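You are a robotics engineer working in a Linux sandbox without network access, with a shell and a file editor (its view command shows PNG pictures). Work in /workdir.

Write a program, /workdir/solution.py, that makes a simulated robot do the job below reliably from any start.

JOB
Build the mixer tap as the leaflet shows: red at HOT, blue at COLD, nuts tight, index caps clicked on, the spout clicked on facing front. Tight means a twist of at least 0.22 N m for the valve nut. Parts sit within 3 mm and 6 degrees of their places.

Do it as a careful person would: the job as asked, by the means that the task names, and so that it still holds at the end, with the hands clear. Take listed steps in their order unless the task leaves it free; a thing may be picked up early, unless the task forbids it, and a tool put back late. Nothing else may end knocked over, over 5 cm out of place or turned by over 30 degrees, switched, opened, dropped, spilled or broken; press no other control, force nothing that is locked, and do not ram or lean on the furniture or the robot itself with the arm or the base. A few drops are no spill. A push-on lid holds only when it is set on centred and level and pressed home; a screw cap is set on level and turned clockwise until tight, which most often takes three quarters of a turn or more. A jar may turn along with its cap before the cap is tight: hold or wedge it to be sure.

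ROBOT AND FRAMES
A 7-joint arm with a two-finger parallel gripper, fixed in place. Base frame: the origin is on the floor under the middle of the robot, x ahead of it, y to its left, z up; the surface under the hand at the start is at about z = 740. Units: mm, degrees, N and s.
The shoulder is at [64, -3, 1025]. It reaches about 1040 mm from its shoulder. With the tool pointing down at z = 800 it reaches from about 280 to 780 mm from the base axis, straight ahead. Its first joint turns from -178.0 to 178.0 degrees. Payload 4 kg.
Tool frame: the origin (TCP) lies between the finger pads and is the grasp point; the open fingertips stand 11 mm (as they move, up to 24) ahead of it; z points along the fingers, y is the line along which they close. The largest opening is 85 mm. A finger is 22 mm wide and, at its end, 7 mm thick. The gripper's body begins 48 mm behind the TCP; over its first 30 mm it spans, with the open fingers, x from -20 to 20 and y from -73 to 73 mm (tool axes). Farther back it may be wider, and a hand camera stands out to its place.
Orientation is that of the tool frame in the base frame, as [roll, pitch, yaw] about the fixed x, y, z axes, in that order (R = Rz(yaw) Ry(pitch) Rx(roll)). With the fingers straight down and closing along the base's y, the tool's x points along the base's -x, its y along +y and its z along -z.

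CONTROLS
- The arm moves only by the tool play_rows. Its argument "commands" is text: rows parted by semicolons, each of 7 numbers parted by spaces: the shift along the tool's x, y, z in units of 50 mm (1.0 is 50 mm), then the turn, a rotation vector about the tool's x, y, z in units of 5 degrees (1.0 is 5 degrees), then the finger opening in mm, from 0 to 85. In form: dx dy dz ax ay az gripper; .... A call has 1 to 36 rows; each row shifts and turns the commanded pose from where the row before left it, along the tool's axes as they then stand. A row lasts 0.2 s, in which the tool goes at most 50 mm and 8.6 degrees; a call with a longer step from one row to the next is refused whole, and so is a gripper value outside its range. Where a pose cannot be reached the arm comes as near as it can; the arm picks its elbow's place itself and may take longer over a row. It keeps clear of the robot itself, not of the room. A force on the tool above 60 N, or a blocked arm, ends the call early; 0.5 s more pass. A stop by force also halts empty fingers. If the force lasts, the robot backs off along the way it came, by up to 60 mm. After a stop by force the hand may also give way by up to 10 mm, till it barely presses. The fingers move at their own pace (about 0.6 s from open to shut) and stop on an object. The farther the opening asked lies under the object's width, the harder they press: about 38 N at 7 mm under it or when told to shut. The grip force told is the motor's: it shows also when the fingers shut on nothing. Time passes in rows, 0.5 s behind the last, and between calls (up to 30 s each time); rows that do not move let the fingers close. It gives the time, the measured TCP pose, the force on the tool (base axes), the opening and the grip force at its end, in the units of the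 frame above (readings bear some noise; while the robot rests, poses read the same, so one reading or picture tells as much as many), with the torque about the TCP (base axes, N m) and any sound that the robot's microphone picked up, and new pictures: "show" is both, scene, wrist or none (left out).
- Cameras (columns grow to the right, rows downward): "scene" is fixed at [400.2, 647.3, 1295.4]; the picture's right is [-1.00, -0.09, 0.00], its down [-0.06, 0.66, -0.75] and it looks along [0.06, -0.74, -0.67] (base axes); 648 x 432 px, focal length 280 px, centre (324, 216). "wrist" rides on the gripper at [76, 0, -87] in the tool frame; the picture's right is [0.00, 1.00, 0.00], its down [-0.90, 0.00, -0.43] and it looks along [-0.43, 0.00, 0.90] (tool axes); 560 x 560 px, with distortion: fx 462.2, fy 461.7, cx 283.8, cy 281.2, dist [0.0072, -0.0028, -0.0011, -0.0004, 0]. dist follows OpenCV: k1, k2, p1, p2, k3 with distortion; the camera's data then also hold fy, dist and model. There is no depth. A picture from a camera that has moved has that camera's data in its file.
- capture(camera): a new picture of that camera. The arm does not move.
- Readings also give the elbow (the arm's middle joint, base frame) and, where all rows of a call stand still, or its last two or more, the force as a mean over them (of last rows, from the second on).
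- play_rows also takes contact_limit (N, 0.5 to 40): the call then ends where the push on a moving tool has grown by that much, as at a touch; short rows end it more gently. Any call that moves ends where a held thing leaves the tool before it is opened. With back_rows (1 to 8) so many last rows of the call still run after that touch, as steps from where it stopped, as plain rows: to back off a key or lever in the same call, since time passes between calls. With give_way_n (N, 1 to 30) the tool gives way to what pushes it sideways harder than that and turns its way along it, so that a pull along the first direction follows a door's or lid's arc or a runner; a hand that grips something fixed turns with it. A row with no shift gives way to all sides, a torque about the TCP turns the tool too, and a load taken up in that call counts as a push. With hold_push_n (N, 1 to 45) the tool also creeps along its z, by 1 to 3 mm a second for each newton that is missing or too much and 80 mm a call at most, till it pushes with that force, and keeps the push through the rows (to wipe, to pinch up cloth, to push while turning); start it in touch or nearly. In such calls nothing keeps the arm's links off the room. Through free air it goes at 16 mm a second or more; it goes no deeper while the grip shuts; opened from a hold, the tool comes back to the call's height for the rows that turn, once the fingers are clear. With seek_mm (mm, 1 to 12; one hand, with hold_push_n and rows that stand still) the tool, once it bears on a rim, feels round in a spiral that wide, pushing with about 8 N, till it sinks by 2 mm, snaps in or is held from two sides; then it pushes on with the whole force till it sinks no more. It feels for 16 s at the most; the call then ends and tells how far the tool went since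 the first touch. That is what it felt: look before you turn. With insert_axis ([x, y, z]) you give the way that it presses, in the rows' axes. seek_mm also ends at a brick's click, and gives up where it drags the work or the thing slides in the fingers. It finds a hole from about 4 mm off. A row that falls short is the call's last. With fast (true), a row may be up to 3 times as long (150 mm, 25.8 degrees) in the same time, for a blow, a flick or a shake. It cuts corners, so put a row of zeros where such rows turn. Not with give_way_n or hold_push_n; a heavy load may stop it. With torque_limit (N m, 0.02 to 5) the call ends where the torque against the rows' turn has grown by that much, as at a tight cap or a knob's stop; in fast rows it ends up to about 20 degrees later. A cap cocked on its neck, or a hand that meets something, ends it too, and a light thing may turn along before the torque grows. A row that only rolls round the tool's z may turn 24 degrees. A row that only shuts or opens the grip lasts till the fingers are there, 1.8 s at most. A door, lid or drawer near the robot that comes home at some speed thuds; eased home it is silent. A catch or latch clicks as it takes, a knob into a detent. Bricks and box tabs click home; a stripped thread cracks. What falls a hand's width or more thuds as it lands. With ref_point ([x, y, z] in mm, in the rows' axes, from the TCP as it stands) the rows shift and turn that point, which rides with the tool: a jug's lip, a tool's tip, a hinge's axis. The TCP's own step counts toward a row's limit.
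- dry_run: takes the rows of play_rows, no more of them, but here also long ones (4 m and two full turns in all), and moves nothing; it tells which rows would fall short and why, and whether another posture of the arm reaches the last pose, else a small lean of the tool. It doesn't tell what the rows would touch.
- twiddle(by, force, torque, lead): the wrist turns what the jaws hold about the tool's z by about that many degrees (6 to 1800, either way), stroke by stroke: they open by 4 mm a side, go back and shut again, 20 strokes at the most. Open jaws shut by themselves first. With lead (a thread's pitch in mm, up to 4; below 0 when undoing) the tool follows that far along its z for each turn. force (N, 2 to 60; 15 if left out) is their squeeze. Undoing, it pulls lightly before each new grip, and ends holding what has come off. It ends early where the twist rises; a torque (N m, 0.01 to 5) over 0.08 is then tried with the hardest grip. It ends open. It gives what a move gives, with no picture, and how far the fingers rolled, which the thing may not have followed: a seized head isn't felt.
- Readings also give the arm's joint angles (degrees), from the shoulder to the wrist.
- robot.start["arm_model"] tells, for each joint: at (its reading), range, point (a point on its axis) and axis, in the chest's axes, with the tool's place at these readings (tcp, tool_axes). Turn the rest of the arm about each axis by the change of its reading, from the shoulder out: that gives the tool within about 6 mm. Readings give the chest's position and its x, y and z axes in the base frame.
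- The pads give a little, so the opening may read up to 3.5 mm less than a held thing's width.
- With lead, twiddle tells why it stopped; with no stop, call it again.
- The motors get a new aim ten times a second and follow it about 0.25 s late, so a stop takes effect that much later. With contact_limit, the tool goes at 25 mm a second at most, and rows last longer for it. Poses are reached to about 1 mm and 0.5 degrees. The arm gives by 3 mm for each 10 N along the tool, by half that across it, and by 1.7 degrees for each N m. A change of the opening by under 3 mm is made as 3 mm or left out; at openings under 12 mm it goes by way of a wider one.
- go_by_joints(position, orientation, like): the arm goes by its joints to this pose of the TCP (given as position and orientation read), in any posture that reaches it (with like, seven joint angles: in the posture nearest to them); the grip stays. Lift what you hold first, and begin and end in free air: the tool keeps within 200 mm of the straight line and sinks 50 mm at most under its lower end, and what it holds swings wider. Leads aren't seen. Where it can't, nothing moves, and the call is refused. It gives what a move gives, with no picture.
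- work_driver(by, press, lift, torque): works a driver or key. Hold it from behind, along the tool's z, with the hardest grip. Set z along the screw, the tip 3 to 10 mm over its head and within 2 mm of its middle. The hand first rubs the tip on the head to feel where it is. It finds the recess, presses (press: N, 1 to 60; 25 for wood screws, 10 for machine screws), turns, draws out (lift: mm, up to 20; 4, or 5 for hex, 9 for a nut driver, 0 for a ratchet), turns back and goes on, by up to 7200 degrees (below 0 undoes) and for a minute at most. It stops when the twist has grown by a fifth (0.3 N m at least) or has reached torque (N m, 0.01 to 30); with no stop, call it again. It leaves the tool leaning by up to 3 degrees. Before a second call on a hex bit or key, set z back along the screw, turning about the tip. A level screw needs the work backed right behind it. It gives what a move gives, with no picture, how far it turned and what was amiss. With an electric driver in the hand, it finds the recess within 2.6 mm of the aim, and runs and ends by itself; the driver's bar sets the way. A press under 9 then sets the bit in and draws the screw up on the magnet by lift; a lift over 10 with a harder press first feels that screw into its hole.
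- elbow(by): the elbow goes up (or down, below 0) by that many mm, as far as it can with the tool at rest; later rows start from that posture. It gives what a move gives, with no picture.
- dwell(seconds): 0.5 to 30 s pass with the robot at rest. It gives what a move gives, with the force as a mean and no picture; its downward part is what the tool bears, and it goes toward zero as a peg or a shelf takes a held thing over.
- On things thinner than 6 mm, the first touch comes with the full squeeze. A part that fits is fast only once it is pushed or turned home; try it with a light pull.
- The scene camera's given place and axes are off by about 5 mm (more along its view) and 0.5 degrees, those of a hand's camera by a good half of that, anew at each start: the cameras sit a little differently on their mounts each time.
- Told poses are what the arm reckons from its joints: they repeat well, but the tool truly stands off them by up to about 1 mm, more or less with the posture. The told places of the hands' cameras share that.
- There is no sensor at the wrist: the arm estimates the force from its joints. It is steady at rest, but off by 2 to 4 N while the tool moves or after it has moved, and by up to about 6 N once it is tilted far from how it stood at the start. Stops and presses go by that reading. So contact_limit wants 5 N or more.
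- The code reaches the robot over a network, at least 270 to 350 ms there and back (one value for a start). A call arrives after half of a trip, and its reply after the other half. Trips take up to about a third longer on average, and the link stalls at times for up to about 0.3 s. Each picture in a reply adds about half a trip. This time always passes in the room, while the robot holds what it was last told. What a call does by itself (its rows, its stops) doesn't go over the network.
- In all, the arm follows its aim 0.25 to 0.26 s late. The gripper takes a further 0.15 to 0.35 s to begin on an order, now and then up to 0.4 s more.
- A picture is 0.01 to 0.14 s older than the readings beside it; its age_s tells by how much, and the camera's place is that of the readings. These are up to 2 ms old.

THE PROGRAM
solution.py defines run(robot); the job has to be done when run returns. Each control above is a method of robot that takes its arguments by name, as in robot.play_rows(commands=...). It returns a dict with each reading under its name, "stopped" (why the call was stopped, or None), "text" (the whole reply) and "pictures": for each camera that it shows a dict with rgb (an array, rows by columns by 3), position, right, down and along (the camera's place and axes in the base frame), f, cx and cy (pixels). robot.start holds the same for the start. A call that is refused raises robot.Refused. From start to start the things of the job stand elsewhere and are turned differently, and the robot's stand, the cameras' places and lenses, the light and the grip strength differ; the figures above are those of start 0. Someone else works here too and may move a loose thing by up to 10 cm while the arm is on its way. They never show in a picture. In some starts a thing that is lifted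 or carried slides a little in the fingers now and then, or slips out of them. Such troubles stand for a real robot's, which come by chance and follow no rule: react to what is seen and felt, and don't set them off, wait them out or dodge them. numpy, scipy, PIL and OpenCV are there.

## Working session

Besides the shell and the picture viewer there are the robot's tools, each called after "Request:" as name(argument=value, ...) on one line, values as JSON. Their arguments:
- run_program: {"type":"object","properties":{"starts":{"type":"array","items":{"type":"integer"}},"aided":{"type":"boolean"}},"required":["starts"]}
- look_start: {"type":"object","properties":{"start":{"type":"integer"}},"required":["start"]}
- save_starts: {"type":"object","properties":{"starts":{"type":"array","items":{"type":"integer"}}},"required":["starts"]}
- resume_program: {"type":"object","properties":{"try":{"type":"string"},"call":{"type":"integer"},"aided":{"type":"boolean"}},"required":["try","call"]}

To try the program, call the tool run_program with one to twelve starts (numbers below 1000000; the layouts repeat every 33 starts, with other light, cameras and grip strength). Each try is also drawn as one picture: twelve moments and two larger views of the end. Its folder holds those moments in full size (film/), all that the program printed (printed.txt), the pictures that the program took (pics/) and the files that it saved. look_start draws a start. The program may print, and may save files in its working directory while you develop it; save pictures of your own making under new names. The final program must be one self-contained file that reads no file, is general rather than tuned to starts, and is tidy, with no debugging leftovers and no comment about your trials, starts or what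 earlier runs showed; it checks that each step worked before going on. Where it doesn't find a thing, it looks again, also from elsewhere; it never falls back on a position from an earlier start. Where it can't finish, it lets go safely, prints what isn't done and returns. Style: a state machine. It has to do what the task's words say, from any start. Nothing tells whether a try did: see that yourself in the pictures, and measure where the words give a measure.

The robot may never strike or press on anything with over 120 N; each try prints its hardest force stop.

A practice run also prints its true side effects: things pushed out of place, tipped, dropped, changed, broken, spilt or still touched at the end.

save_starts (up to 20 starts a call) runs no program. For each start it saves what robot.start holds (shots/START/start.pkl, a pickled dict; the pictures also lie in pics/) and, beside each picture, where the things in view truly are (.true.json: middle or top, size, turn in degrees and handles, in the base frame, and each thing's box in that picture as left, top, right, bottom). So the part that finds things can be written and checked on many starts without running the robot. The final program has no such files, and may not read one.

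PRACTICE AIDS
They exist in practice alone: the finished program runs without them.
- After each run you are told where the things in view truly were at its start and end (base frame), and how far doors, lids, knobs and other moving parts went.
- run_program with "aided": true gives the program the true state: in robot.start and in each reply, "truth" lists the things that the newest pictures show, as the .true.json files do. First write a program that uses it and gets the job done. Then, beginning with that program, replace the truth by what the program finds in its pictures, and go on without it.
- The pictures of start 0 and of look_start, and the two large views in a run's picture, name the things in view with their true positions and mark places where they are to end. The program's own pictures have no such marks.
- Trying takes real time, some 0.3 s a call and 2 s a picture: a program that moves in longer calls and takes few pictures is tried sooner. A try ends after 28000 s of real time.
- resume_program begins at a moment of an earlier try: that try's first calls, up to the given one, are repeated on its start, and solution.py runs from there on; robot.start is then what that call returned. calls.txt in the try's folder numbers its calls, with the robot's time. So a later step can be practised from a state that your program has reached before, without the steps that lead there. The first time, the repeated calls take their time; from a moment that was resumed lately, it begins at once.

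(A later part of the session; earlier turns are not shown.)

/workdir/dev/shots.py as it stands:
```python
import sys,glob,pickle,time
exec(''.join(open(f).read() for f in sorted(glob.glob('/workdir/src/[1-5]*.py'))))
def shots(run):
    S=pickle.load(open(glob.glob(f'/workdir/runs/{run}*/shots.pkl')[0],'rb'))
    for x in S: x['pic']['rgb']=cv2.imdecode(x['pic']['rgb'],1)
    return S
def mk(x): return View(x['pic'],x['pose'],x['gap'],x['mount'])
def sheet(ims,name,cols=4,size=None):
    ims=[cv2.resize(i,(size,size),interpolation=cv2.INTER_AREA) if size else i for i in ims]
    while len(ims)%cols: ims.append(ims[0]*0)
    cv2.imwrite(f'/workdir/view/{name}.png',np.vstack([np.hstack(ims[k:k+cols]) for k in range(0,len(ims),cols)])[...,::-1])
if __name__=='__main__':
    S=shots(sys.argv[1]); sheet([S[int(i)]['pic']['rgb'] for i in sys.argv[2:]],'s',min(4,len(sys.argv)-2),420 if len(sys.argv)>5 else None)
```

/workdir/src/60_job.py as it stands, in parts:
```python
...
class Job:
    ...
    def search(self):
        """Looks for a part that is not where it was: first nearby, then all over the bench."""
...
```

Request:
run_program(starts=[66,67,68,69], aided=true)

```text
start 66: the program ran to its end; ended at 974 s after 451 calls; force stops 0; side effects: none; picture: runs/021_start66/film.png
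truly, at the start (base frame, mm): red valve middle [458.0, 119.0, 771.0], turned -128.0 degrees; valve shroud middle [424.0, 226.0, 753.0], turned 11.0 degrees; cross handle middle [429.0, 372.0, 750.0], turned 91.0 degrees; blue valve middle [471.0, -58.0, 771.0], turned -66.0 degrees; valve shroud middle [702.0, -152.0, 753.0], turned 119.0 degrees; cross handle middle [531.0, -302.0, 750.0], turned -68.0 degrees; bearing ring middle [502.0, 372.0, 744.0], turned 25.0 degrees; spout collar middle [677.0, -292.0, 747.0], turned 158.0 degrees; valve nut middle [706.0, 217.0, 748.0], turned -81.0 degrees; red index cap middle [593.0, 324.0, 747.0], turned 133.0 degrees; valve nut middle [625.0, -183.0, 748.0], turned -113.0 degrees; blue index cap middle [534.0, -125.0, 747.0], turned -47.0 degrees; swan neck spout middle [725.0, 4.0, 838.0], turned 180.0 degrees
truly, at the end (base frame, mm): valve shroud middle [600.0, -19.0, 813.0], turned -48.0 degrees; cross handle middle [600.0, 160.0, 836.0], turned 90.0 degrees; valve shroud middle [599.0, 160.0, 813.0], turned 162.0 degrees; cross handle middle [600.0, -20.0, 836.0], turned -90.0 degrees; spout collar middle [600.0, 70.0, 815.0], turned -124.0 degrees; red index cap middle [600.0, 160.0, 855.0], turned 119.0 degrees; blue index cap middle [600.0, -20.0, 855.0], turned 24.0 degrees; swan neck spout middle [541.0, 70.0, 908.0], turned -90.0 degrees
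cross handle (cold): the fingers closed to 0 mm, not on it
calls 451 sim 973.5 real 540

start 67: the program ran to its end; ended at 1024 s after 474 calls; force stops 0; side effects: none; picture: runs/021_start67/film.png
truly, at the start (base frame, mm): red valve middle [698.0, 138.0, 771.0], turned 172.0 degrees; valve shroud middle [591.0, 397.0, 753.0], turned 133.0 degrees; cross handle middle [458.0, 226.0, 750.0], turned -1.0 degrees; blue valve middle [388.0, -235.0, 771.0], turned 62.0 degrees; valve shroud middle [405.0, 38.0, 753.0], turned -45.0 degrees; cross handle middle [793.0, -145.0, 750.0], turned -162.0 degrees; bearing ring middle [679.0, 302.0, 744.0], turned -103.0 degrees; spout collar middle [571.0, -317.0, 747.0], turned -82.0 degrees; valve nut middle [534.0, 228.0, 748.0], turned -67.0 degrees; red index cap middle [394.0, 218.0, 747.0], turned -73.0 degrees; valve nut middle [549.0, -179.0, 748.0], turned -113.0 degrees; blue index cap middle [473.0, -167.0, 747.0], turned 98.0 degrees; swan neck spout middle [675.0, -46.0, 838.0], turned 180.0 degrees
truly, at the end (base frame, mm): valve shroud middle [550.0, -70.0, 813.0], turned 71.0 degrees; cross handle middle [550.0, 110.0, 836.0], turned 0.0 degrees; valve shroud middle [550.0, 110.0, 813.0], turned -19.0 degrees; cross handle middle [551.0, -70.0, 836.0], turned -90.0 degrees; spout collar middle [550.0, 19.0, 815.0], turned -95.0 degrees; red index cap middle [550.0, 110.0, 855.0], turned -94.0 degrees; blue index cap middle [550.0, -70.0, 855.0], turned -176.0 degrees; swan neck spout middle [491.0, 20.0, 908.0], turned -90.0 degrees
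valve shroud (cold): it slipped out of the fingers
cross handle (cold): it slipped out of the fingers
calls 474 sim 1023.8 real 556

start 68: the program ran to its end; ended at 1043 s after 475 calls; force stops 0; side effects: none; picture: runs/021_start68/film.png
truly, at the start (base frame, mm): red valve middle [666.0, 354.0, 771.0], turned -31.0 degrees; valve shroud middle [467.0, 164.0, 753.0], turned -107.0 degrees; cross handle middle [413.0, 317.0, 750.0], turned 21.0 degrees; blue valve middle [638.0, -352.0, 771.0], turned -37.0 degrees; valve shroud middle [726.0, -132.0, 753.0], turned -139.0 degrees; cross handle middle [506.0, -126.0, 750.0], turned 120.0 degrees; bearing ring middle [546.0, 258.0, 744.0], turned 114.0 degrees; spout collar middle [503.0, -260.0, 747.0], turned 103.0 degrees; valve nut middle [692.0, 287.0, 748.0], turned -83.0 degrees; red index cap middle [536.0, 349.0, 747.0], turned -137.0 degrees; valve nut middle [652.0, -130.0, 748.0], turned -84.0 degrees; blue index cap middle [575.0, -217.0, 747.0], turned -63.0 degrees; swan neck spout middle [725.0, 4.0, 838.0], turned 180.0 degrees
truly, at the end (base frame, mm): valve shroud middle [601.0, 161.0, 813.0], turned -100.0 degrees; cross handle middle [600.0, -20.0, 836.0], turned -90.0 degrees; valve shroud middle [600.0, -20.0, 813.0], turned -110.0 degrees; cross handle middle [601.0, 161.0, 836.0], turned 180.0 degrees; spout collar middle [601.0, 70.0, 815.0], turned -174.0 degrees; red index cap middle [600.0, 160.0, 855.0], turned -156.0 degrees; blue index cap middle [601.0, -20.0, 855.0], turned -42.0 degrees; swan neck spout middle [541.0, 71.0, 908.0], turned -91.0 degrees
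valve nut (cold): it slipped out of the fingers
calls 475 sim 1042.5 real 552

start 69: the program ran to its end; ended at 1056 s after 482 calls; force stops 0; side effects: none; picture: runs/021_start69/film.png
truly, at the start (base frame, mm): red valve middle [725.0, 232.0, 771.0], turned -68.0 degrees; valve shroud middle [686.0, 91.0, 753.0], turned 38.0 degrees; cross handle middle [436.0, 100.0, 750.0], turned 149.0 degrees; blue valve middle [738.0, -179.0, 771.0], turned 77.0 degrees; valve shroud middle [421.0, 10.0, 753.0], turned 159.0 degrees; cross handle middle [629.0, -274.0, 750.0], turned 68.0 degrees; bearing ring middle [493.0, 359.0, 744.0], turned -134.0 degrees; spout collar middle [729.0, -341.0, 747.0], turned -12.0 degrees; valve nut middle [554.0, 223.0, 748.0], turned -93.0 degrees; red index cap middle [607.0, 238.0, 747.0], turned -113.0 degrees; valve nut middle [556.0, -185.0, 748.0], turned -79.0 degrees; blue index cap middle [663.0, -195.0, 747.0], turned 99.0 degrees; swan neck spout middle [725.0, -46.0, 838.0], turned 180.0 degrees
truly, at the end (base frame, mm): valve shroud middle [599.0, -70.0, 813.0], turned 17.0 degrees; cross handle middle [601.0, 110.0, 836.0], turned -180.0 degrees; valve shroud middle [599.0, 110.0, 813.0], turned 156.0 degrees; cross handle middle [601.0, -70.0, 836.0], turned 90.0 degrees; spout collar middle [600.0, 20.0, 815.0], turned 69.0 degrees; red index cap middle [600.0, 110.0, 855.0], turned -125.0 degrees; blue index cap middle [600.0, -70.0, 855.0], turned 109.0 degrees; swan neck spout middle [541.0, 20.0, 908.0], turned -90.0 degrees
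valve nut (hot): it slipped out of the fingers
valve nut (hot): the fingers closed to 0 mm, not on it
calls 482 sim 1056.2 real 575
```

View /workdir/runs/021_start67/film.png

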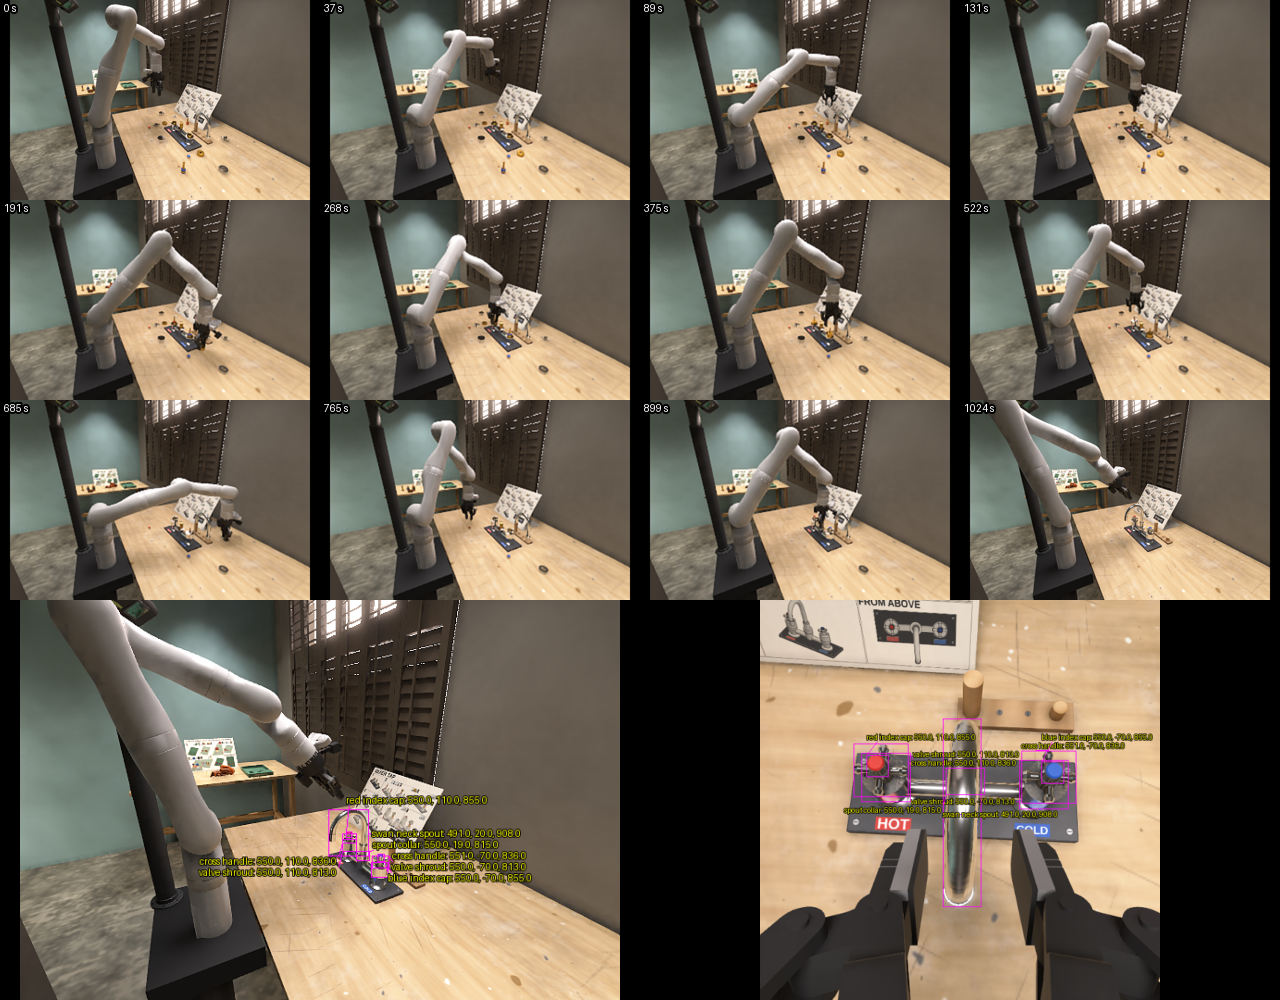

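```bash
cd /workdir; grep -h INHAND runs/021*/log.txt | python -c "
import sys,re,ast
for l in sys.stdin:
    v=ast.literal_eval(re.search(r'\[.*\]',l).group()); t=int(re.search(r'tilt (\d+)',l).group(1))
    if abs(v[0])>2.6 or abs(v[1])>1.8 or abs(v[2])>1.3 or t>1: print(l,end='')"; for s in 67 68 69; do echo == $s; grep -B3 -A7 "left the tool" runs/021_start$s/log.txt | cut -c1-220; done
```

```text
   INHAND carry cross handle [0.3, -0.1, -1.4] tilt 1 gap 33.2
   INHAND fit cross handle [1.4, -0.0, -1.5] tilt 1 gap 33.2
   INHAND carry spout collar [-0.4, 0.1, -0.0] tilt 2 gap 42.2
== 67
      TRUE valve shroud [590.0, 397.0, 798.0] yaw 133.0 tilt 0 [785.0, 811.0]
   #257 capture 32
   INHAND carry valve shroud [0.3, 0.2, 0.1] tilt 0 gap 49.7
   #258 play t550  aim [590.3, 396.9, 814.0] at [590.9, 397.1, 872.6] [-179.9, -0.1, 36.7] F [0.4, -1.6, -0.3] T [0.25, -0.1, 0.04] g 16.1 q3 -1 stopped in row 6: the held thing left the tool; the commanded pose is now t
SETBACK valve shroud cold it slipped out of the fingers
      TRUE valve shroud [609.0, 377.0, 753.0] yaw 133.0 tilt 0 [740.0, 766.0]
   #259 capture 33
   #260 capture 34
COUNT_SETBACK valve shroud cold it slipped out of the fingers
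WITHDRAW valve shroud cold
   #261 play t553  aim [590.9, 397.1, 872.6] at [590.8, 397.1, 872.5] [-180.0, 0.0, 36.7] F [0.0, -2.0, 0.7] T [0.28, -0.14, 0.12] g 62.6 q3 -1 
--
   #320 play t683 {'contact_limit': 14.0} aim [787.6, -141.8, 813.9] at [790.8, -143.7, 769.1] [-179.8, -5.1, -28.2] F [-1.5, -1.2, 0.8] T [0.11, -0.24, 0.36] g 46.9 q3 3 
   #321 play t685  aim [791.1, -143.6, 769.1] at [791.1, -143.4, 768.7] [179.8, -5.1, -28.2] F [-1.7, -1.9, 0.8] T [0.13, -0.13, 0.09] g 32.9 q3 4 
   #322 play t686  aim [791.1, -143.6, 769.1] at [791.1, -143.4, 768.7] [179.8, -5.1, -28.2] F [-1.5, -2.0, 0.6] T [0.13, -0.11, 0.08] g 32.9 q3 4 
   #323 play t689  aim [791.1, -143.6, 769.1] at [791.2, -143.6, 814.3] [179.9, -4.8, -28.2] F [0.3, -0.7, -0.7] T [-0.05, -0.01, 0.29] g 0.0 q3 4 stopped in row 7: the held thing left the tool; the commanded pose is now
SETBACK cross handle cold it slipped out of the fingers
      TRUE cross handle [806.0, -150.0, 750.0] yaw 170.0 tilt 0 [740.0, 761.0]
   #324 capture 43
   #325 capture 44
COUNT_SETBACK cross handle cold it slipped out of the fingers
WITHDRAW cross handle cold
   #326 play t691  aim [791.2, -143.6, 814.3] at [791.3, -143.6, 814.5] [179.9, -4.8, -28.2] F [0.6, -0.9, -0.6] T [-0.02, 0.02, 0.3] g 46.9 q3 4 
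== 68
   #170 play t374 {'contact_limit': 14.0} aim [651.8, -130.8, 810.3] at [651.8, -131.1, 765.1] [-180.0, 0.0, -38.4] F [-0.8, -0.4, 0.4] T [-0.15, -0.09, -0.05] g 54.0 q3 0 
   #171 play t376  aim [651.8, -130.8, 765.3] at [651.8, -131.0, 765.2] [-180.0, 0.0, -38.4] F [-0.6, -0.1, 0.4] T [-0.17, -0.07, -0.04] g 39.6 q3 0 
   #172 play t377  aim [651.8, -130.8, 765.3] at [651.8, -131.0, 765.2] [-180.0, 0.0, -38.4] F [-0.7, 0.0, 0.7] T [-0.2, -0.09, -0.07] g 39.6 q3 0 
   #173 play t379  aim [651.8, -130.8, 765.3] at [652.0, -131.0, 795.4] [-179.9, -0.1, -38.4] F [-0.5, 0.5, 0.3] T [-0.09, -0.02, -0.29] g 0.0 q3 1 stopped in row 5: the held thing left the tool; the commanded pose is no
SETBACK valve nut cold it slipped out of the fingers
   #174 capture 28
   #175 capture 29
COUNT_SETBACK valve nut cold it slipped out of the fingers
WITHDRAW valve nut cold
   #176 play t382  aim [652.0, -131.0, 795.4] at [651.9, -130.9, 795.2] [-180.0, 0.0, -38.4] F [-0.6, 0.5, 0.1] T [-0.15, 0.02, -0.24] g 54.7 q3 1 
   #177 play t384  aim [652.0, -131.0, 795.4] at [651.5, -131.0, 845.2] [-180.0, 0.0, -38.4] F [0.9, 0.6, -0.7] T [-0.1, 0.2, -0.27] g 54.7 q3 1 
== 69
   #88 play t195 {'contact_limit': 14.0} aim [556.0, -183.9, 810.3] at [556.0, -184.1, 765.6] [180.0, 0.1, -59.5] F [-0.1, 0.5, 1.8] T [0.03, -0.01, 0.37] g 54.4 q3 1 
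   #89 play t197  aim [556.0, -183.9, 765.3] at [556.0, -184.1, 765.6] [180.0, 0.1, -59.5] F [0.3, 0.6, 1.8] T [0.02, 0.04, 0.34] g 40.3 q3 1 
   #90 play t198  aim [556.0, -183.9, 765.3] at [556.0, -184.1, 765.6] [180.0, 0.1, -59.5] F [0.3, 0.5, 1.7] T [0.03, 0.05, 0.34] g 40.3 q3 1 
   #91 play t200  aim [556.0, -183.9, 765.3] at [556.5, -184.0, 811.0] [-179.9, 0.1, -59.5] F [-1.7, 0.1, -1.6] T [-0.02, -0.01, -0.03] g 30.1 q3 2 stopped in row 7: the held thing left the tool; the commanded pose is no
SETBACK valve nut hot it slipped out of the fingers
      TRUE valve nut [536.0, -203.0, 748.0] yaw -73.0 tilt 0 [740.0, 756.0]
   #92 capture 23
   #93 capture 24
COUNT_SETBACK valve nut hot it slipped out of the fingers
WITHDRAW valve nut hot
   #94 play t203  aim [556.5, -184.0, 811.0] at [556.7, -183.9, 811.3] [-179.9, 0.1, -59.5] F [-1.4, -0.6, -0.9] T [0.07, 0.01, 0.1] g 54.7 q3 2 
```

Request:
run_program(starts=[70,71,72,73,74,75,76,77,78,79,80,81], aided=true)

```text
start 70: the program ran to its end; ended at 525 s after 260 calls; force stops 0; side effects: none; picture: runs/022_start70/film.png
truly, at the start (base frame, mm): red valve middle [526.0, 232.0, 771.0], turned 165.0 degrees; valve shroud middle [600.0, 427.0, 753.0], turned -100.0 degrees; cross handle middle [731.0, 262.0, 750.0], turned 169.0 degrees; blue valve middle [868.0, -263.0, 771.0], turned 139.0 degrees; valve shroud middle [729.0, 152.0, 753.0], turned 140.0 degrees; cross handle middle [576.0, -289.0, 750.0], turned -163.0 degrees; bearing ring middle [815.0, 429.0, 744.0], turned 68.0 degrees; spout collar middle [472.0, -154.0, 747.0], turned -139.0 degrees; valve nut middle [620.0, 277.0, 748.0], turned -22.0 degrees; red index cap middle [659.0, 361.0, 747.0], turned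 -116.0 degrees; valve nut middle [598.0, -167.0, 748.0], turned -99.0 degrees; blue index cap middle [474.0, -76.0, 747.0], turned 113.0 degrees; swan neck spout middle [725.0, 4.0, 838.0], turned 180.0 degrees
truly, at the end (base frame, mm): red valve middle [599.0, 160.0, 825.0], turned -153.0 degrees; valve shroud middle [600.0, 427.0, 753.0], turned -100.0 degrees; cross handle middle [731.0, 262.0, 750.0], turned 169.0 degrees; blue valve middle [662.0, -57.0, 757.0], turned -51.0 degrees; valve shroud middle [729.0, 152.0, 753.0], turned 140.0 degrees; cross handle middle [576.0, -289.0, 750.0], turned -163.0 degrees; bearing ring middle [815.0, 429.0, 744.0], turned 68.0 degrees; spout collar middle [472.0, -154.0, 747.0], turned -139.0 degrees; valve nut middle [620.0, 277.0, 748.0], turned -22.0 degrees; red index cap middle [659.0, 361.0, 747.0], turned -116.0 degrees; valve nut middle [598.0, -167.0, 748.0], turned -99.0 degrees; blue index cap middle [474.0, -76.0, 747.0], turned 113.0 degrees; swan neck spout middle [725.0, 4.0, 838.0], turned -180.0 degrees
blue valve (cold): it slipped out of the fingers
blue valve (cold): it is nowhere in reach
blue valve (cold): it is nowhere in reach
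blue valve (cold): it is nowhere in reach
blue valve (cold): it is nowhere in reach
blue valve (cold): it is nowhere in reach
blue valve (cold): it is nowhere in reach
blue valve (cold): it is nowhere in reach
blue valve (cold): it is nowhere in reach
Not done: blue valve (cold)
Not done: valve nut (hot)
Not done: valve nut (cold)
Not done: valve shroud (hot)
Not done: valve shroud (cold)
Not done: cross handle (hot)
Not done: cross handle (cold)
Not done: red index cap (hot)
Not done: blue index cap (cold)
Not done: bearing ring (middle)
Not done: spout collar (middle)
Not done: spout (middle)
calls 260 sim 524.8 real 342

start 71: the program ran to its end; ended at 1065 s after 491 calls; force stops 0; side effects: none; picture: runs/022_start71/film.png
truly, at the start (base frame, mm): red valve middle [669.0, 129.0, 771.0], turned 26.0 degrees; valve shroud middle [391.0, 164.0, 753.0], turned 116.0 degrees; cross handle middle [666.0, 214.0, 750.0], turned -40.0 degrees; blue valve middle [719.0, -147.0, 771.0], turned -179.0 degrees; valve shroud middle [411.0, 6.0, 753.0], turned 123.0 degrees; cross handle middle [530.0, -270.0, 750.0], turned 159.0 degrees; bearing ring middle [666.0, 311.0, 744.0], turned 179.0 degrees; spout collar middle [638.0, -185.0, 747.0], turned 107.0 degrees; valve nut middle [578.0, 304.0, 748.0], turned -55.0 degrees; red index cap middle [475.0, 356.0, 747.0], turned -120.0 degrees; valve nut middle [450.0, -122.0, 748.0], turned -59.0 degrees; blue index cap middle [552.0, -143.0, 747.0], turned -81.0 degrees; swan neck spout middle [675.0, 4.0, 838.0], turned -180.0 degrees
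truly, at the end (base frame, mm): valve shroud middle [550.0, 160.0, 813.0], turned 136.0 degrees; cross handle middle [550.0, 160.0, 836.0], turned 0.0 degrees; valve shroud middle [550.0, -21.0, 813.0], turned 94.0 degrees; cross handle middle [550.0, -20.0, 836.0], turned 180.0 degrees; spout collar middle [550.0, 70.0, 815.0], turned 179.0 degrees; red index cap middle [550.0, 160.0, 855.0], turned -143.0 degrees; blue index cap middle [550.0, -20.0, 855.0], turned -68.0 degrees; swan neck spout middle [491.0, 71.0, 908.0], turned -91.0 degrees
valve shroud (hot): the fingers closed to 0 mm, not on it
calls 491 sim 1064.5 real 559

start 72: the program ran to its end; ended at 961 s after 448 calls; force stops 0; side effects: none; picture: runs/022_start72/film.png
truly, at the start (base frame, mm): red valve middle [279.0, -645.0, 771.0], turned -46.0 degrees; valve shroud middle [223.0, -446.0, 753.0], turned 120.0 degrees; cross handle middle [48.0, -428.0, 750.0], turned 14.0 degrees; blue valve middle [24.0, -339.0, 771.0], turned 94.0 degrees; valve shroud middle [-25.0, -779.0, 753.0], turned 53.0 degrees; cross handle middle [-146.0, -723.0, 750.0], turned -157.0 degrees; bearing ring middle [474.0, -688.0, 744.0], turned 171.0 degrees; spout collar middle [-255.0, -513.0, 747.0], turned -58.0 degrees; valve nut middle [331.0, -493.0, 748.0], turned 5.0 degrees; red index cap middle [393.0, -438.0, 747.0], turned 117.0 degrees; valve nut middle [-88.0, -460.0, 748.0], turned -163.0 degrees; blue index cap middle [-155.0, -525.0, 747.0], turned 160.0 degrees; swan neck spout middle [54.0, -675.0, 838.0], turned 90.0 degrees
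truly, at the end (base frame, mm): valve shroud middle [211.0, -549.0, 813.0], turned 129.0 degrees; cross handle middle [210.0, -550.0, 836.0], turned 90.0 degrees; valve shroud middle [31.0, -550.0, 813.0], turned 56.0 degrees; cross handle middle [30.0, -550.0, 836.0], turned 180.0 degrees; spout collar middle [120.0, -550.0, 815.0], turned 30.0 degrees; red index cap middle [210.0, -550.0, 855.0], turned 95.0 degrees; blue index cap middle [30.0, -550.0, 855.0], turned 179.0 degrees; swan neck spout middle [119.0, -491.0, 908.0], turned -180.0 degrees
calls 448 sim 961.2 real 499

start 73: the program ran to its end; ended at 1057 s after 485 calls; force stops 0; side effects: none; picture: runs/022_start73/film.png
truly, at the start (base frame, mm): red valve middle [450.0, -84.0, 771.0], turned -33.0 degrees; valve shroud middle [722.0, 217.0, 753.0], turned -84.0 degrees; cross handle middle [579.0, 370.0, 750.0], turned 121.0 degrees; blue valve middle [562.0, 165.0, 771.0], turned -108.0 degrees; valve shroud middle [492.0, -172.0, 753.0], turned 39.0 degrees; cross handle middle [331.0, -188.0, 750.0], turned 94.0 degrees; bearing ring middle [484.0, 260.0, 744.0], turned 33.0 degrees; spout collar middle [755.0, -359.0, 747.0], turned 137.0 degrees; valve nut middle [636.0, 169.0, 748.0], turned 13.0 degrees; red index cap middle [457.0, 100.0, 747.0], turned -164.0 degrees; valve nut middle [636.0, -246.0, 748.0], turned 178.0 degrees; blue index cap middle [567.0, -323.0, 747.0], turned -91.0 degrees; swan neck spout middle [725.0, -96.0, 838.0], turned 180.0 degrees
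truly, at the end (base frame, mm): valve shroud middle [600.0, 59.0, 813.0], turned -72.0 degrees; cross handle middle [600.0, -120.0, 836.0], turned 0.0 degrees; valve shroud middle [599.0, -120.0, 813.0], turned 13.0 degrees; cross handle middle [601.0, 60.0, 836.0], turned 180.0 degrees; bearing ring middle [600.0, -30.0, 812.0], turned -47.0 degrees; spout collar middle [755.0, -359.0, 747.0], turned 137.0 degrees; red index cap middle [600.0, 60.0, 855.0], turned -171.0 degrees; blue index cap middle [600.0, -120.0, 855.0], turned -71.0 degrees; swan neck spout middle [725.0, -96.0, 838.0], turned 180.0 degrees
valve shroud (cold): the fingers closed to 0 mm, not on it
spout collar (middle): it is not where it was seen
spout collar (middle): it is not where it was seen
spout collar (middle): it is not where it was seen
spout collar (middle): it is not where it was seen
spout collar (middle): it is not where it was seen
spout collar (middle): it is not where it was seen
spout collar (middle): it is not where it was seen
spout collar (middle): it is not where it was seen
spout collar (middle): it is not where it was seen
Not done: spout collar (middle)
Not done: spout (middle)
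calls 485 sim 1056.9 real 545

start 74: the program ran to its end; ended at 970 s after 438 calls; force stops 0; side effects: none; picture: runs/022_start74/film.png
truly, at the start (base frame, mm): red valve middle [547.0, 104.0, 771.0], turned 72.0 degrees; valve shroud middle [497.0, 296.0, 753.0], turned 103.0 degrees; cross handle middle [697.0, 39.0, 750.0], turned -146.0 degrees; blue valve middle [454.0, -14.0, 771.0], turned 169.0 degrees; valve shroud middle [471.0, -199.0, 753.0], turned 99.0 degrees; cross handle middle [561.0, -407.0, 750.0], turned 136.0 degrees; bearing ring middle [703.0, -43.0, 744.0], turned -118.0 degrees; spout collar middle [348.0, -214.0, 747.0], turned -110.0 degrees; valve nut middle [635.0, 128.0, 748.0], turned 37.0 degrees; red index cap middle [612.0, 229.0, 747.0], turned -106.0 degrees; valve nut middle [661.0, -303.0, 748.0], turned -64.0 degrees; blue index cap middle [446.0, -311.0, 747.0], turned -106.0 degrees; swan neck spout middle [725.0, -146.0, 838.0], turned -180.0 degrees
truly, at the end (base frame, mm): valve shroud middle [601.0, 10.0, 813.0], turned 96.0 degrees; cross handle middle [600.0, -170.0, 836.0], turned -180.0 degrees; valve shroud middle [600.0, -169.0, 813.0], turned 94.0 degrees; cross handle middle [601.0, 10.0, 836.0], turned -180.0 degrees; spout collar middle [600.0, -79.0, 815.0], turned -128.0 degrees; red index cap middle [600.0, 10.0, 855.0], turned -126.0 degrees; blue index cap middle [600.0, -170.0, 855.0], turned -84.0 degrees; swan neck spout middle [541.0, -80.0, 908.0], turned -90.0 degrees
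calls 438 sim 970.2 real 514

start 75: the program ran to its end; ended at 991 s after 437 calls; force stops 0; side effects: none; picture: runs/022_start75/film.png
truly, at the start (base frame, mm): red valve middle [380.0, 409.0, 771.0], turned 80.0 degrees; valve shroud middle [592.0, 426.0, 753.0], turned 84.0 degrees; cross handle middle [414.0, 323.0, 750.0], turned 45.0 degrees; blue valve middle [456.0, -24.0, 771.0], turned -45.0 degrees; valve shroud middle [417.0, 72.0, 753.0], turned -1.0 degrees; cross handle middle [665.0, -205.0, 750.0], turned 12.0 degrees; bearing ring middle [666.0, 208.0, 744.0], turned 86.0 degrees; spout collar middle [776.0, -155.0, 747.0], turned -91.0 degrees; valve nut middle [591.0, 295.0, 748.0], turned -108.0 degrees; red index cap middle [368.0, 190.0, 747.0], turned -74.0 degrees; valve nut middle [599.0, -134.0, 748.0], turned -92.0 degrees; blue index cap middle [401.0, -89.0, 747.0], turned -70.0 degrees; swan neck spout middle [675.0, 4.0, 838.0], turned -180.0 degrees
truly, at the end (base frame, mm): valve shroud middle [551.0, 159.0, 813.0], turned 76.0 degrees; cross handle middle [550.0, -20.0, 836.0], turned 0.0 degrees; valve shroud middle [550.0, -21.0, 813.0], turned -42.0 degrees; cross handle middle [550.0, 159.0, 836.0], turned 90.0 degrees; spout collar middle [550.0, 69.0, 815.0], turned -22.0 degrees; red index cap middle [550.0, 160.0, 855.0], turned -87.0 degrees; blue index cap middle [550.0, -21.0, 855.0], turned -58.0 degrees; swan neck spout middle [491.0, 71.0, 908.0], turned -91.0 degrees
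calls 437 sim 990.5 real 525

start 76: the program ran to its end; ended at 174 s after 80 calls; force stops 0; side effects: none; picture: runs/022_start76/film.png
truly, at the start (base frame, mm): red valve middle [678.0, -173.0, 771.0], turned -65.0 degrees; valve shroud middle [443.0, 212.0, 753.0], turned 152.0 degrees; cross handle middle [373.0, 85.0, 750.0], turned 49.0 degrees; blue valve middle [359.0, -42.0, 771.0], turned 120.0 degrees; valve shroud middle [753.0, -340.0, 753.0], turned -156.0 degrees; cross handle middle [651.0, -287.0, 750.0], turned -48.0 degrees; bearing ring middle [604.0, 342.0, 744.0], turned 175.0 degrees; spout collar middle [418.0, -342.0, 747.0], turned 129.0 degrees; valve nut middle [575.0, 234.0, 748.0], turned -165.0 degrees; red index cap middle [501.0, 317.0, 747.0], turned -2.0 degrees; valve nut middle [477.0, -185.0, 748.0], turned -111.0 degrees; blue index cap middle [392.0, -133.0, 747.0], turned -79.0 degrees; swan neck spout middle [675.0, -46.0, 838.0], turned 180.0 degrees; leaflet middle [759.0, 271.0, 873.0], turned -92.0 degrees
truly, at the end (base frame, mm): red valve middle [678.0, -173.0, 771.0], turned -65.0 degrees; valve shroud middle [443.0, 212.0, 753.0], turned 152.0 degrees; cross handle middle [373.0, 85.0, 750.0], turned 49.0 degrees; blue valve middle [359.0, -42.0, 771.0], turned 120.0 degrees; valve shroud middle [753.0, -340.0, 753.0], turned -156.0 degrees; cross handle middle [651.0, -287.0, 750.0], turned -48.0 degrees; bearing ring middle [604.0, 342.0, 744.0], turned 175.0 degrees; spout collar middle [418.0, -342.0, 747.0], turned 129.0 degrees; valve nut middle [575.0, 234.0, 748.0], turned -165.0 degrees; red index cap middle [501.0, 317.0, 747.0], turned -2.0 degrees; valve nut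 middle [477.0, -185.0, 748.0], turned -111.0 degrees; blue index cap middle [392.0, -133.0, 747.0], turned -79.0 degrees; swan neck spout middle [675.0, -46.0, 838.0], turned 180.0 degrees
The tap was not found.
Not done: red valve (hot)
Not done: blue valve (cold)
Not done: valve nut (hot)
Not done: valve nut (cold)
Not done: valve shroud (hot)
Not done: valve shroud (cold)
Not done: cross handle (hot)
Not done: cross handle (cold)
Not done: red index cap (hot)
Not done: blue index cap (cold)
Not done: bearing ring (middle)
Not done: spout collar (middle)
Not done: spout (middle)
calls 76 sim 173.4 real 86

start 77: the program ran to its end; ended at 969 s after 445 calls; force stops 0; side effects: none; picture: runs/022_start77/film.png
truly, at the start (base frame, mm): red valve middle [683.0, 216.0, 771.0], turned -24.0 degrees; valve shroud middle [718.0, 394.0, 753.0], turned -2.0 degrees; cross handle middle [397.0, 43.0, 750.0], turned 159.0 degrees; blue valve middle [447.0, 116.0, 771.0], turned -157.0 degrees; valve shroud middle [789.0, 14.0, 753.0], turned -122.0 degrees; cross handle middle [494.0, -104.0, 750.0], turned 116.0 degrees; bearing ring middle [601.0, 434.0, 744.0], turned 79.0 degrees; spout collar middle [677.0, -271.0, 747.0], turned -59.0 degrees; valve nut middle [646.0, 281.0, 748.0], turned -104.0 degrees; red index cap middle [524.0, 337.0, 747.0], turned -85.0 degrees; valve nut middle [608.0, -153.0, 748.0], turned 159.0 degrees; swan neck spout middle [725.0, 4.0, 838.0], turned -180.0 degrees
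truly, at the end (base frame, mm): valve shroud middle [600.0, 159.0, 813.0], turned 3.0 degrees; cross handle middle [600.0, -20.0, 836.0], turned 90.0 degrees; valve shroud middle [600.0, -20.0, 813.0], turned -170.0 degrees; cross handle middle [600.0, 160.0, 836.0], turned -180.0 degrees; spout collar middle [600.0, 70.0, 815.0], turned 18.0 degrees; red index cap middle [600.0, 160.0, 855.0], turned -105.0 degrees; blue index cap middle [600.0, -20.0, 855.0], turned 138.0 degrees; swan neck spout middle [541.0, 70.0, 908.0], turned -90.0 degrees
calls 445 sim 968.8 real 503

start 78: the program ran to its end; ended at 181 s after 83 calls; force stops 0; side effects: none; picture: runs/022_start78/film.png
truly, at the start (base frame, mm): red valve middle [569.0, 397.0, 771.0], turned 126.0 degrees; valve shroud middle [601.0, 301.0, 753.0], turned 101.0 degrees; cross handle middle [388.0, 363.0, 750.0], turned 32.0 degrees; blue valve middle [424.0, 20.0, 771.0], turned -72.0 degrees; valve shroud middle [320.0, -64.0, 753.0], turned 148.0 degrees; cross handle middle [738.0, -215.0, 750.0], turned 41.0 degrees; bearing ring middle [415.0, 75.0, 744.0], turned 27.0 degrees; spout collar middle [475.0, -328.0, 747.0], turned -122.0 degrees; valve nut middle [549.0, 221.0, 748.0], turned -115.0 degrees; red index cap middle [380.0, 184.0, 747.0], turned -120.0 degrees; valve nut middle [424.0, -121.0, 748.0], turned 43.0 degrees; blue index cap middle [424.0, -195.0, 747.0], turned -88.0 degrees; swan neck spout middle [675.0, -46.0, 838.0], turned 180.0 degrees
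truly, at the end (base frame, mm): red valve middle [569.0, 397.0, 771.0], turned 126.0 degrees; valve shroud middle [601.0, 301.0, 753.0], turned 101.0 degrees; cross handle middle [388.0, 363.0, 750.0], turned 32.0 degrees; blue valve middle [424.0, 20.0, 771.0], turned -72.0 degrees; valve shroud middle [320.0, -64.0, 753.0], turned 148.0 degrees; cross handle middle [738.0, -215.0, 750.0], turned 41.0 degrees; bearing ring middle [415.0, 75.0, 744.0], turned 27.0 degrees; spout collar middle [475.0, -328.0, 747.0], turned -122.0 degrees; valve nut middle [549.0, 221.0, 748.0], turned -115.0 degrees; red index cap middle [380.0, 184.0, 747.0], turned -120.0 degrees; valve nut middle [424.0, -121.0, 748.0], turned 43.0 degrees; blue index cap middle [424.0, -195.0, 747.0], turned -88.0 degrees; swan neck spout middle [675.0, -46.0, 838.0], turned 180.0 degrees
The tap was not found.
Not done: red valve (hot)
Not done: blue valve (cold)
Not done: valve nut (hot)
Not done: valve nut (cold)
Not done: valve shroud (hot)
Not done: valve shroud (cold)
Not done: cross handle (hot)
Not done: cross handle (cold)
Not done: red index cap (hot)
Not done: blue index cap (cold)
Not done: bearing ring (middle)
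Not done: spout collar (middle)
Not done: spout (middle)
calls 76 sim 180.3 real 91

start 79: the program ran to its end; ended at 967 s after 442 calls; force stops 0; side effects: none; picture: runs/022_start79/film.png
truly, at the start (base frame, mm): red valve middle [697.0, -103.0, 771.0], turned -102.0 degrees; valve shroud middle [497.0, -24.0, 753.0], turned 23.0 degrees; cross handle middle [761.0, 54.0, 750.0], turned 4.0 degrees; blue valve middle [435.0, -377.0, 771.0], turned 129.0 degrees; valve shroud middle [452.0, -236.0, 753.0], turned -63.0 degrees; cross handle middle [688.0, -535.0, 750.0], turned -164.0 degrees; bearing ring middle [769.0, 150.0, 744.0], turned 6.0 degrees; spout collar middle [786.0, -572.0, 747.0], turned -68.0 degrees; valve nut middle [622.0, -14.0, 748.0], turned -126.0 degrees; red index cap middle [662.0, 71.0, 747.0], turned -65.0 degrees; valve nut middle [519.0, -463.0, 748.0], turned 20.0 degrees; blue index cap middle [619.0, -436.0, 747.0], turned 37.0 degrees; swan neck spout middle [725.0, -296.0, 838.0], turned 180.0 degrees
truly, at the end (base frame, mm): valve shroud middle [601.0, -320.0, 813.0], turned -5.0 degrees; cross handle middle [600.0, -140.0, 836.0], turned -1.0 degrees; valve shroud middle [600.0, -140.0, 813.0], turned -60.0 degrees; cross handle middle [600.0, -319.0, 836.0], turned 180.0 degrees; spout collar middle [600.0, -230.0, 815.0], turned -27.0 degrees; red index cap middle [600.0, -140.0, 855.0], turned -86.0 degrees; blue index cap middle [600.0, -320.0, 855.0], turned 44.0 degrees; swan neck spout middle [541.0, -230.0, 908.0], turned -91.0 degrees
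calls 442 sim 967.1 real 517

start 80: the program ran to its end; ended at 963 s after 438 calls; force stops 0; side effects: none; picture: runs/022_start80/film.png
truly, at the start (base frame, mm): red valve middle [730.0, -13.0, 771.0], turned 60.0 degrees; valve shroud middle [461.0, 236.0, 753.0], turned 126.0 degrees; cross handle middle [513.0, 100.0, 750.0], turned -70.0 degrees; blue valve middle [495.0, -109.0, 771.0], turned -52.0 degrees; valve shroud middle [547.0, -490.0, 753.0], turned 149.0 degrees; cross handle middle [475.0, -276.0, 750.0], turned -38.0 degrees; bearing ring middle [620.0, 248.0, 744.0], turned 46.0 degrees; spout collar middle [660.0, -355.0, 747.0], turned 20.0 degrees; valve nut middle [713.0, 168.0, 748.0], turned 114.0 degrees; red index cap middle [431.0, 72.0, 747.0], turned -59.0 degrees; valve nut middle [594.0, -280.0, 748.0], turned -120.0 degrees; blue index cap middle [583.0, -368.0, 747.0], turned -99.0 degrees; swan neck spout middle [725.0, -146.0, 838.0], turned -180.0 degrees
truly, at the end (base frame, mm): valve shroud middle [600.0, 10.0, 813.0], turned 123.0 degrees; cross handle middle [600.0, 10.0, 836.0], turned 0.0 degrees; valve shroud middle [600.0, -170.0, 813.0], turned 164.0 degrees; cross handle middle [600.0, -170.0, 836.0], turned -91.0 degrees; spout collar middle [600.0, -80.0, 815.0], turned -4.0 degrees; red index cap middle [599.0, 10.0, 855.0], turned -69.0 degrees; blue index cap middle [599.0, -170.0, 855.0], turned -81.0 degrees; swan neck spout middle [541.0, -80.0, 908.0], turned -90.0 degrees
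calls 438 sim 962.7 real 510

start 81: the program ran to its end; ended at 551 s after 251 calls; force stops 0; side effects: none; picture: runs/022_start81/film.png
truly, at the start (base frame, mm): red valve middle [678.0, 310.0, 771.0], turned -96.0 degrees; valve shroud middle [790.0, 146.0, 753.0], turned 146.0 degrees; cross handle middle [603.0, 296.0, 750.0], turned 109.0 degrees; blue valve middle [505.0, -45.0, 771.0], turned -42.0 degrees; valve shroud middle [486.0, -156.0, 753.0], turned 28.0 degrees; cross handle middle [592.0, -370.0, 750.0], turned 63.0 degrees; bearing ring middle [767.0, 39.0, 744.0], turned -157.0 degrees; spout collar middle [912.0, -224.0, 747.0], turned 156.0 degrees; valve nut middle [649.0, 167.0, 748.0], turned -77.0 degrees; red index cap middle [583.0, 178.0, 747.0], turned -111.0 degrees; valve nut middle [689.0, -256.0, 748.0], turned -148.0 degrees; blue index cap middle [658.0, -321.0, 747.0], turned -75.0 degrees; swan neck spout middle [775.0, -96.0, 838.0], turned -180.0 degrees
truly, at the end (base frame, mm): red valve middle [650.0, 60.0, 825.0], turned -117.0 degrees; valve shroud middle [790.0, 146.0, 753.0], turned 146.0 degrees; cross handle middle [603.0, 296.0, 750.0], turned 109.0 degrees; blue valve middle [649.0, -120.0, 825.0], turned -48.0 degrees; valve shroud middle [486.0, -156.0, 753.0], turned 28.0 degrees; cross handle middle [592.0, -370.0, 750.0], turned 63.0 degrees; bearing ring middle [767.0, 39.0, 744.0], turned -157.0 degrees; spout collar middle [912.0, -224.0, 747.0], turned 156.0 degrees; valve nut middle [726.0, 195.0, 748.0], turned -58.0 degrees; red index cap middle [583.0, 178.0, 747.0], turned -111.0 degrees; valve nut middle [650.0, 60.0, 811.0], turned 174.0 degrees; swan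 neck spout middle [775.0, -96.0, 838.0], turned -180.0 degrees
valve nut (hot): it slipped out of the fingers
valve nut (cold): it slipped out of the fingers
valve nut (cold): it is not where it was seen
valve nut (cold): it is not where it was seen
valve nut (cold): it is not where it was seen
valve nut (cold): it is not where it was seen
valve nut (cold): it is not where it was seen
valve nut (cold): it is not where it was seen
valve nut (cold): it is not where it was seen
valve nut (cold): it is not where it was seen
Not done: valve nut (cold)
Not done: valve shroud (hot)
Not done: valve shroud (cold)
Not done: cross handle (hot)
Not done: cross handle (cold)
Not done: red index cap (hot)
Not done: blue index cap (cold)
Not done: bearing ring (middle)
Not done: spout collar (middle)
Not done: spout (middle)
calls 250 sim 550.3 real 313
```

```bash
cd /workdir; grep -B4 -A8 "left the tool" runs/022_start70/log.txt | cut -c1-200; grep -h -A6 "^APPROACH spout collar" runs/022_start73/log.txt | grep -E "APPR|capt" | head -2;  grep -h -A6 "^APPROACH valve nut cold" runs/022_start81/log.txt | grep -E "APPR|capt" | head -4; cat > /tmp/a.py <<'EOF'
exec(open('dev/shots.py').read().split("if __name__")[0])
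A=shots('022_start76');B=shots('022_start78');C=shots('022_start73');D=shots('022_start81');E=shots('022_start70')
c=[x for x in C if x['state']=='approach' and x['step']==11]; d=[x for x in D if x['state']=='approach' and x['step']==3]; e=[x for x in E if x['state']=='search']
sheet([x['pic']['rgb'] for x in (A[1],A[2],B[1],B[2],c[0],d[1],e[0],e[1])],'s',4,420)
EOF
python /tmp/a.py
```

```text
      TRUE blue valve [868.0, -264.0, 816.0] yaw 139.0 tilt 0 [785.0, 847.0]
   #78 capture 23
   INHAND carry blue valve [0.4, -0.3, 0.1] tilt 0 gap 9.9
   #79 play t167  aim [862.8, -262.1, 839.8] at [862.4, -261.9, 944.0] [-179.8, -28.7, -18.2] F [-0.7, 1.1, -2.4] T [-0.2, -0.23, -0.15] g 9.9 q3 2 
   #80 go_b t171  aim [593.6, -20.2, 945.0] at [613.1, -27.9, 948.3] [179.8, -25.1, -2.8] F [0.0, 0.3, -1.9] T [-0.05, -0.15, -0.06] g 0.0 q3 -2 heard: thud | stopped: the held thing left the tool; th
SETBACK blue valve cold it slipped out of the fingers
      TRUE blue valve [658.0, -51.0, 761.0] yaw -17.0 tilt 102 [743.0, 779.0]
   #81 capture 24
      TRUE blue valve [662.0, -57.0, 757.0] yaw -51.0 tilt 116 [730.0, 785.0]
   #82 capture 25
COUNT_SETBACK blue valve cold it slipped out of the fingers
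WITHDRAW blue valve cold
   #83 play t174  aim [613.1, -27.9, 948.3] at [613.7, -28.2, 948.0] [179.8, -25.1, -2.9] F [-1.2, 0.4, -2.8] T [-0.05, -0.3, -0.04] g 29.9 q3 -2 
APPROACH spout collar middle part [756.3, -359.9, 740.0] yaw 0 lean 12 head -27
   #418 capture 59
APPROACH valve nut cold part [651.5, 165.6, 740.0] yaw 0 lean 0 head 113
   #170 capture 30
APPROACH valve nut cold part [722.4, 193.5, 740.0] yaw 0 lean 0 head 10
   #188 capture 35
```

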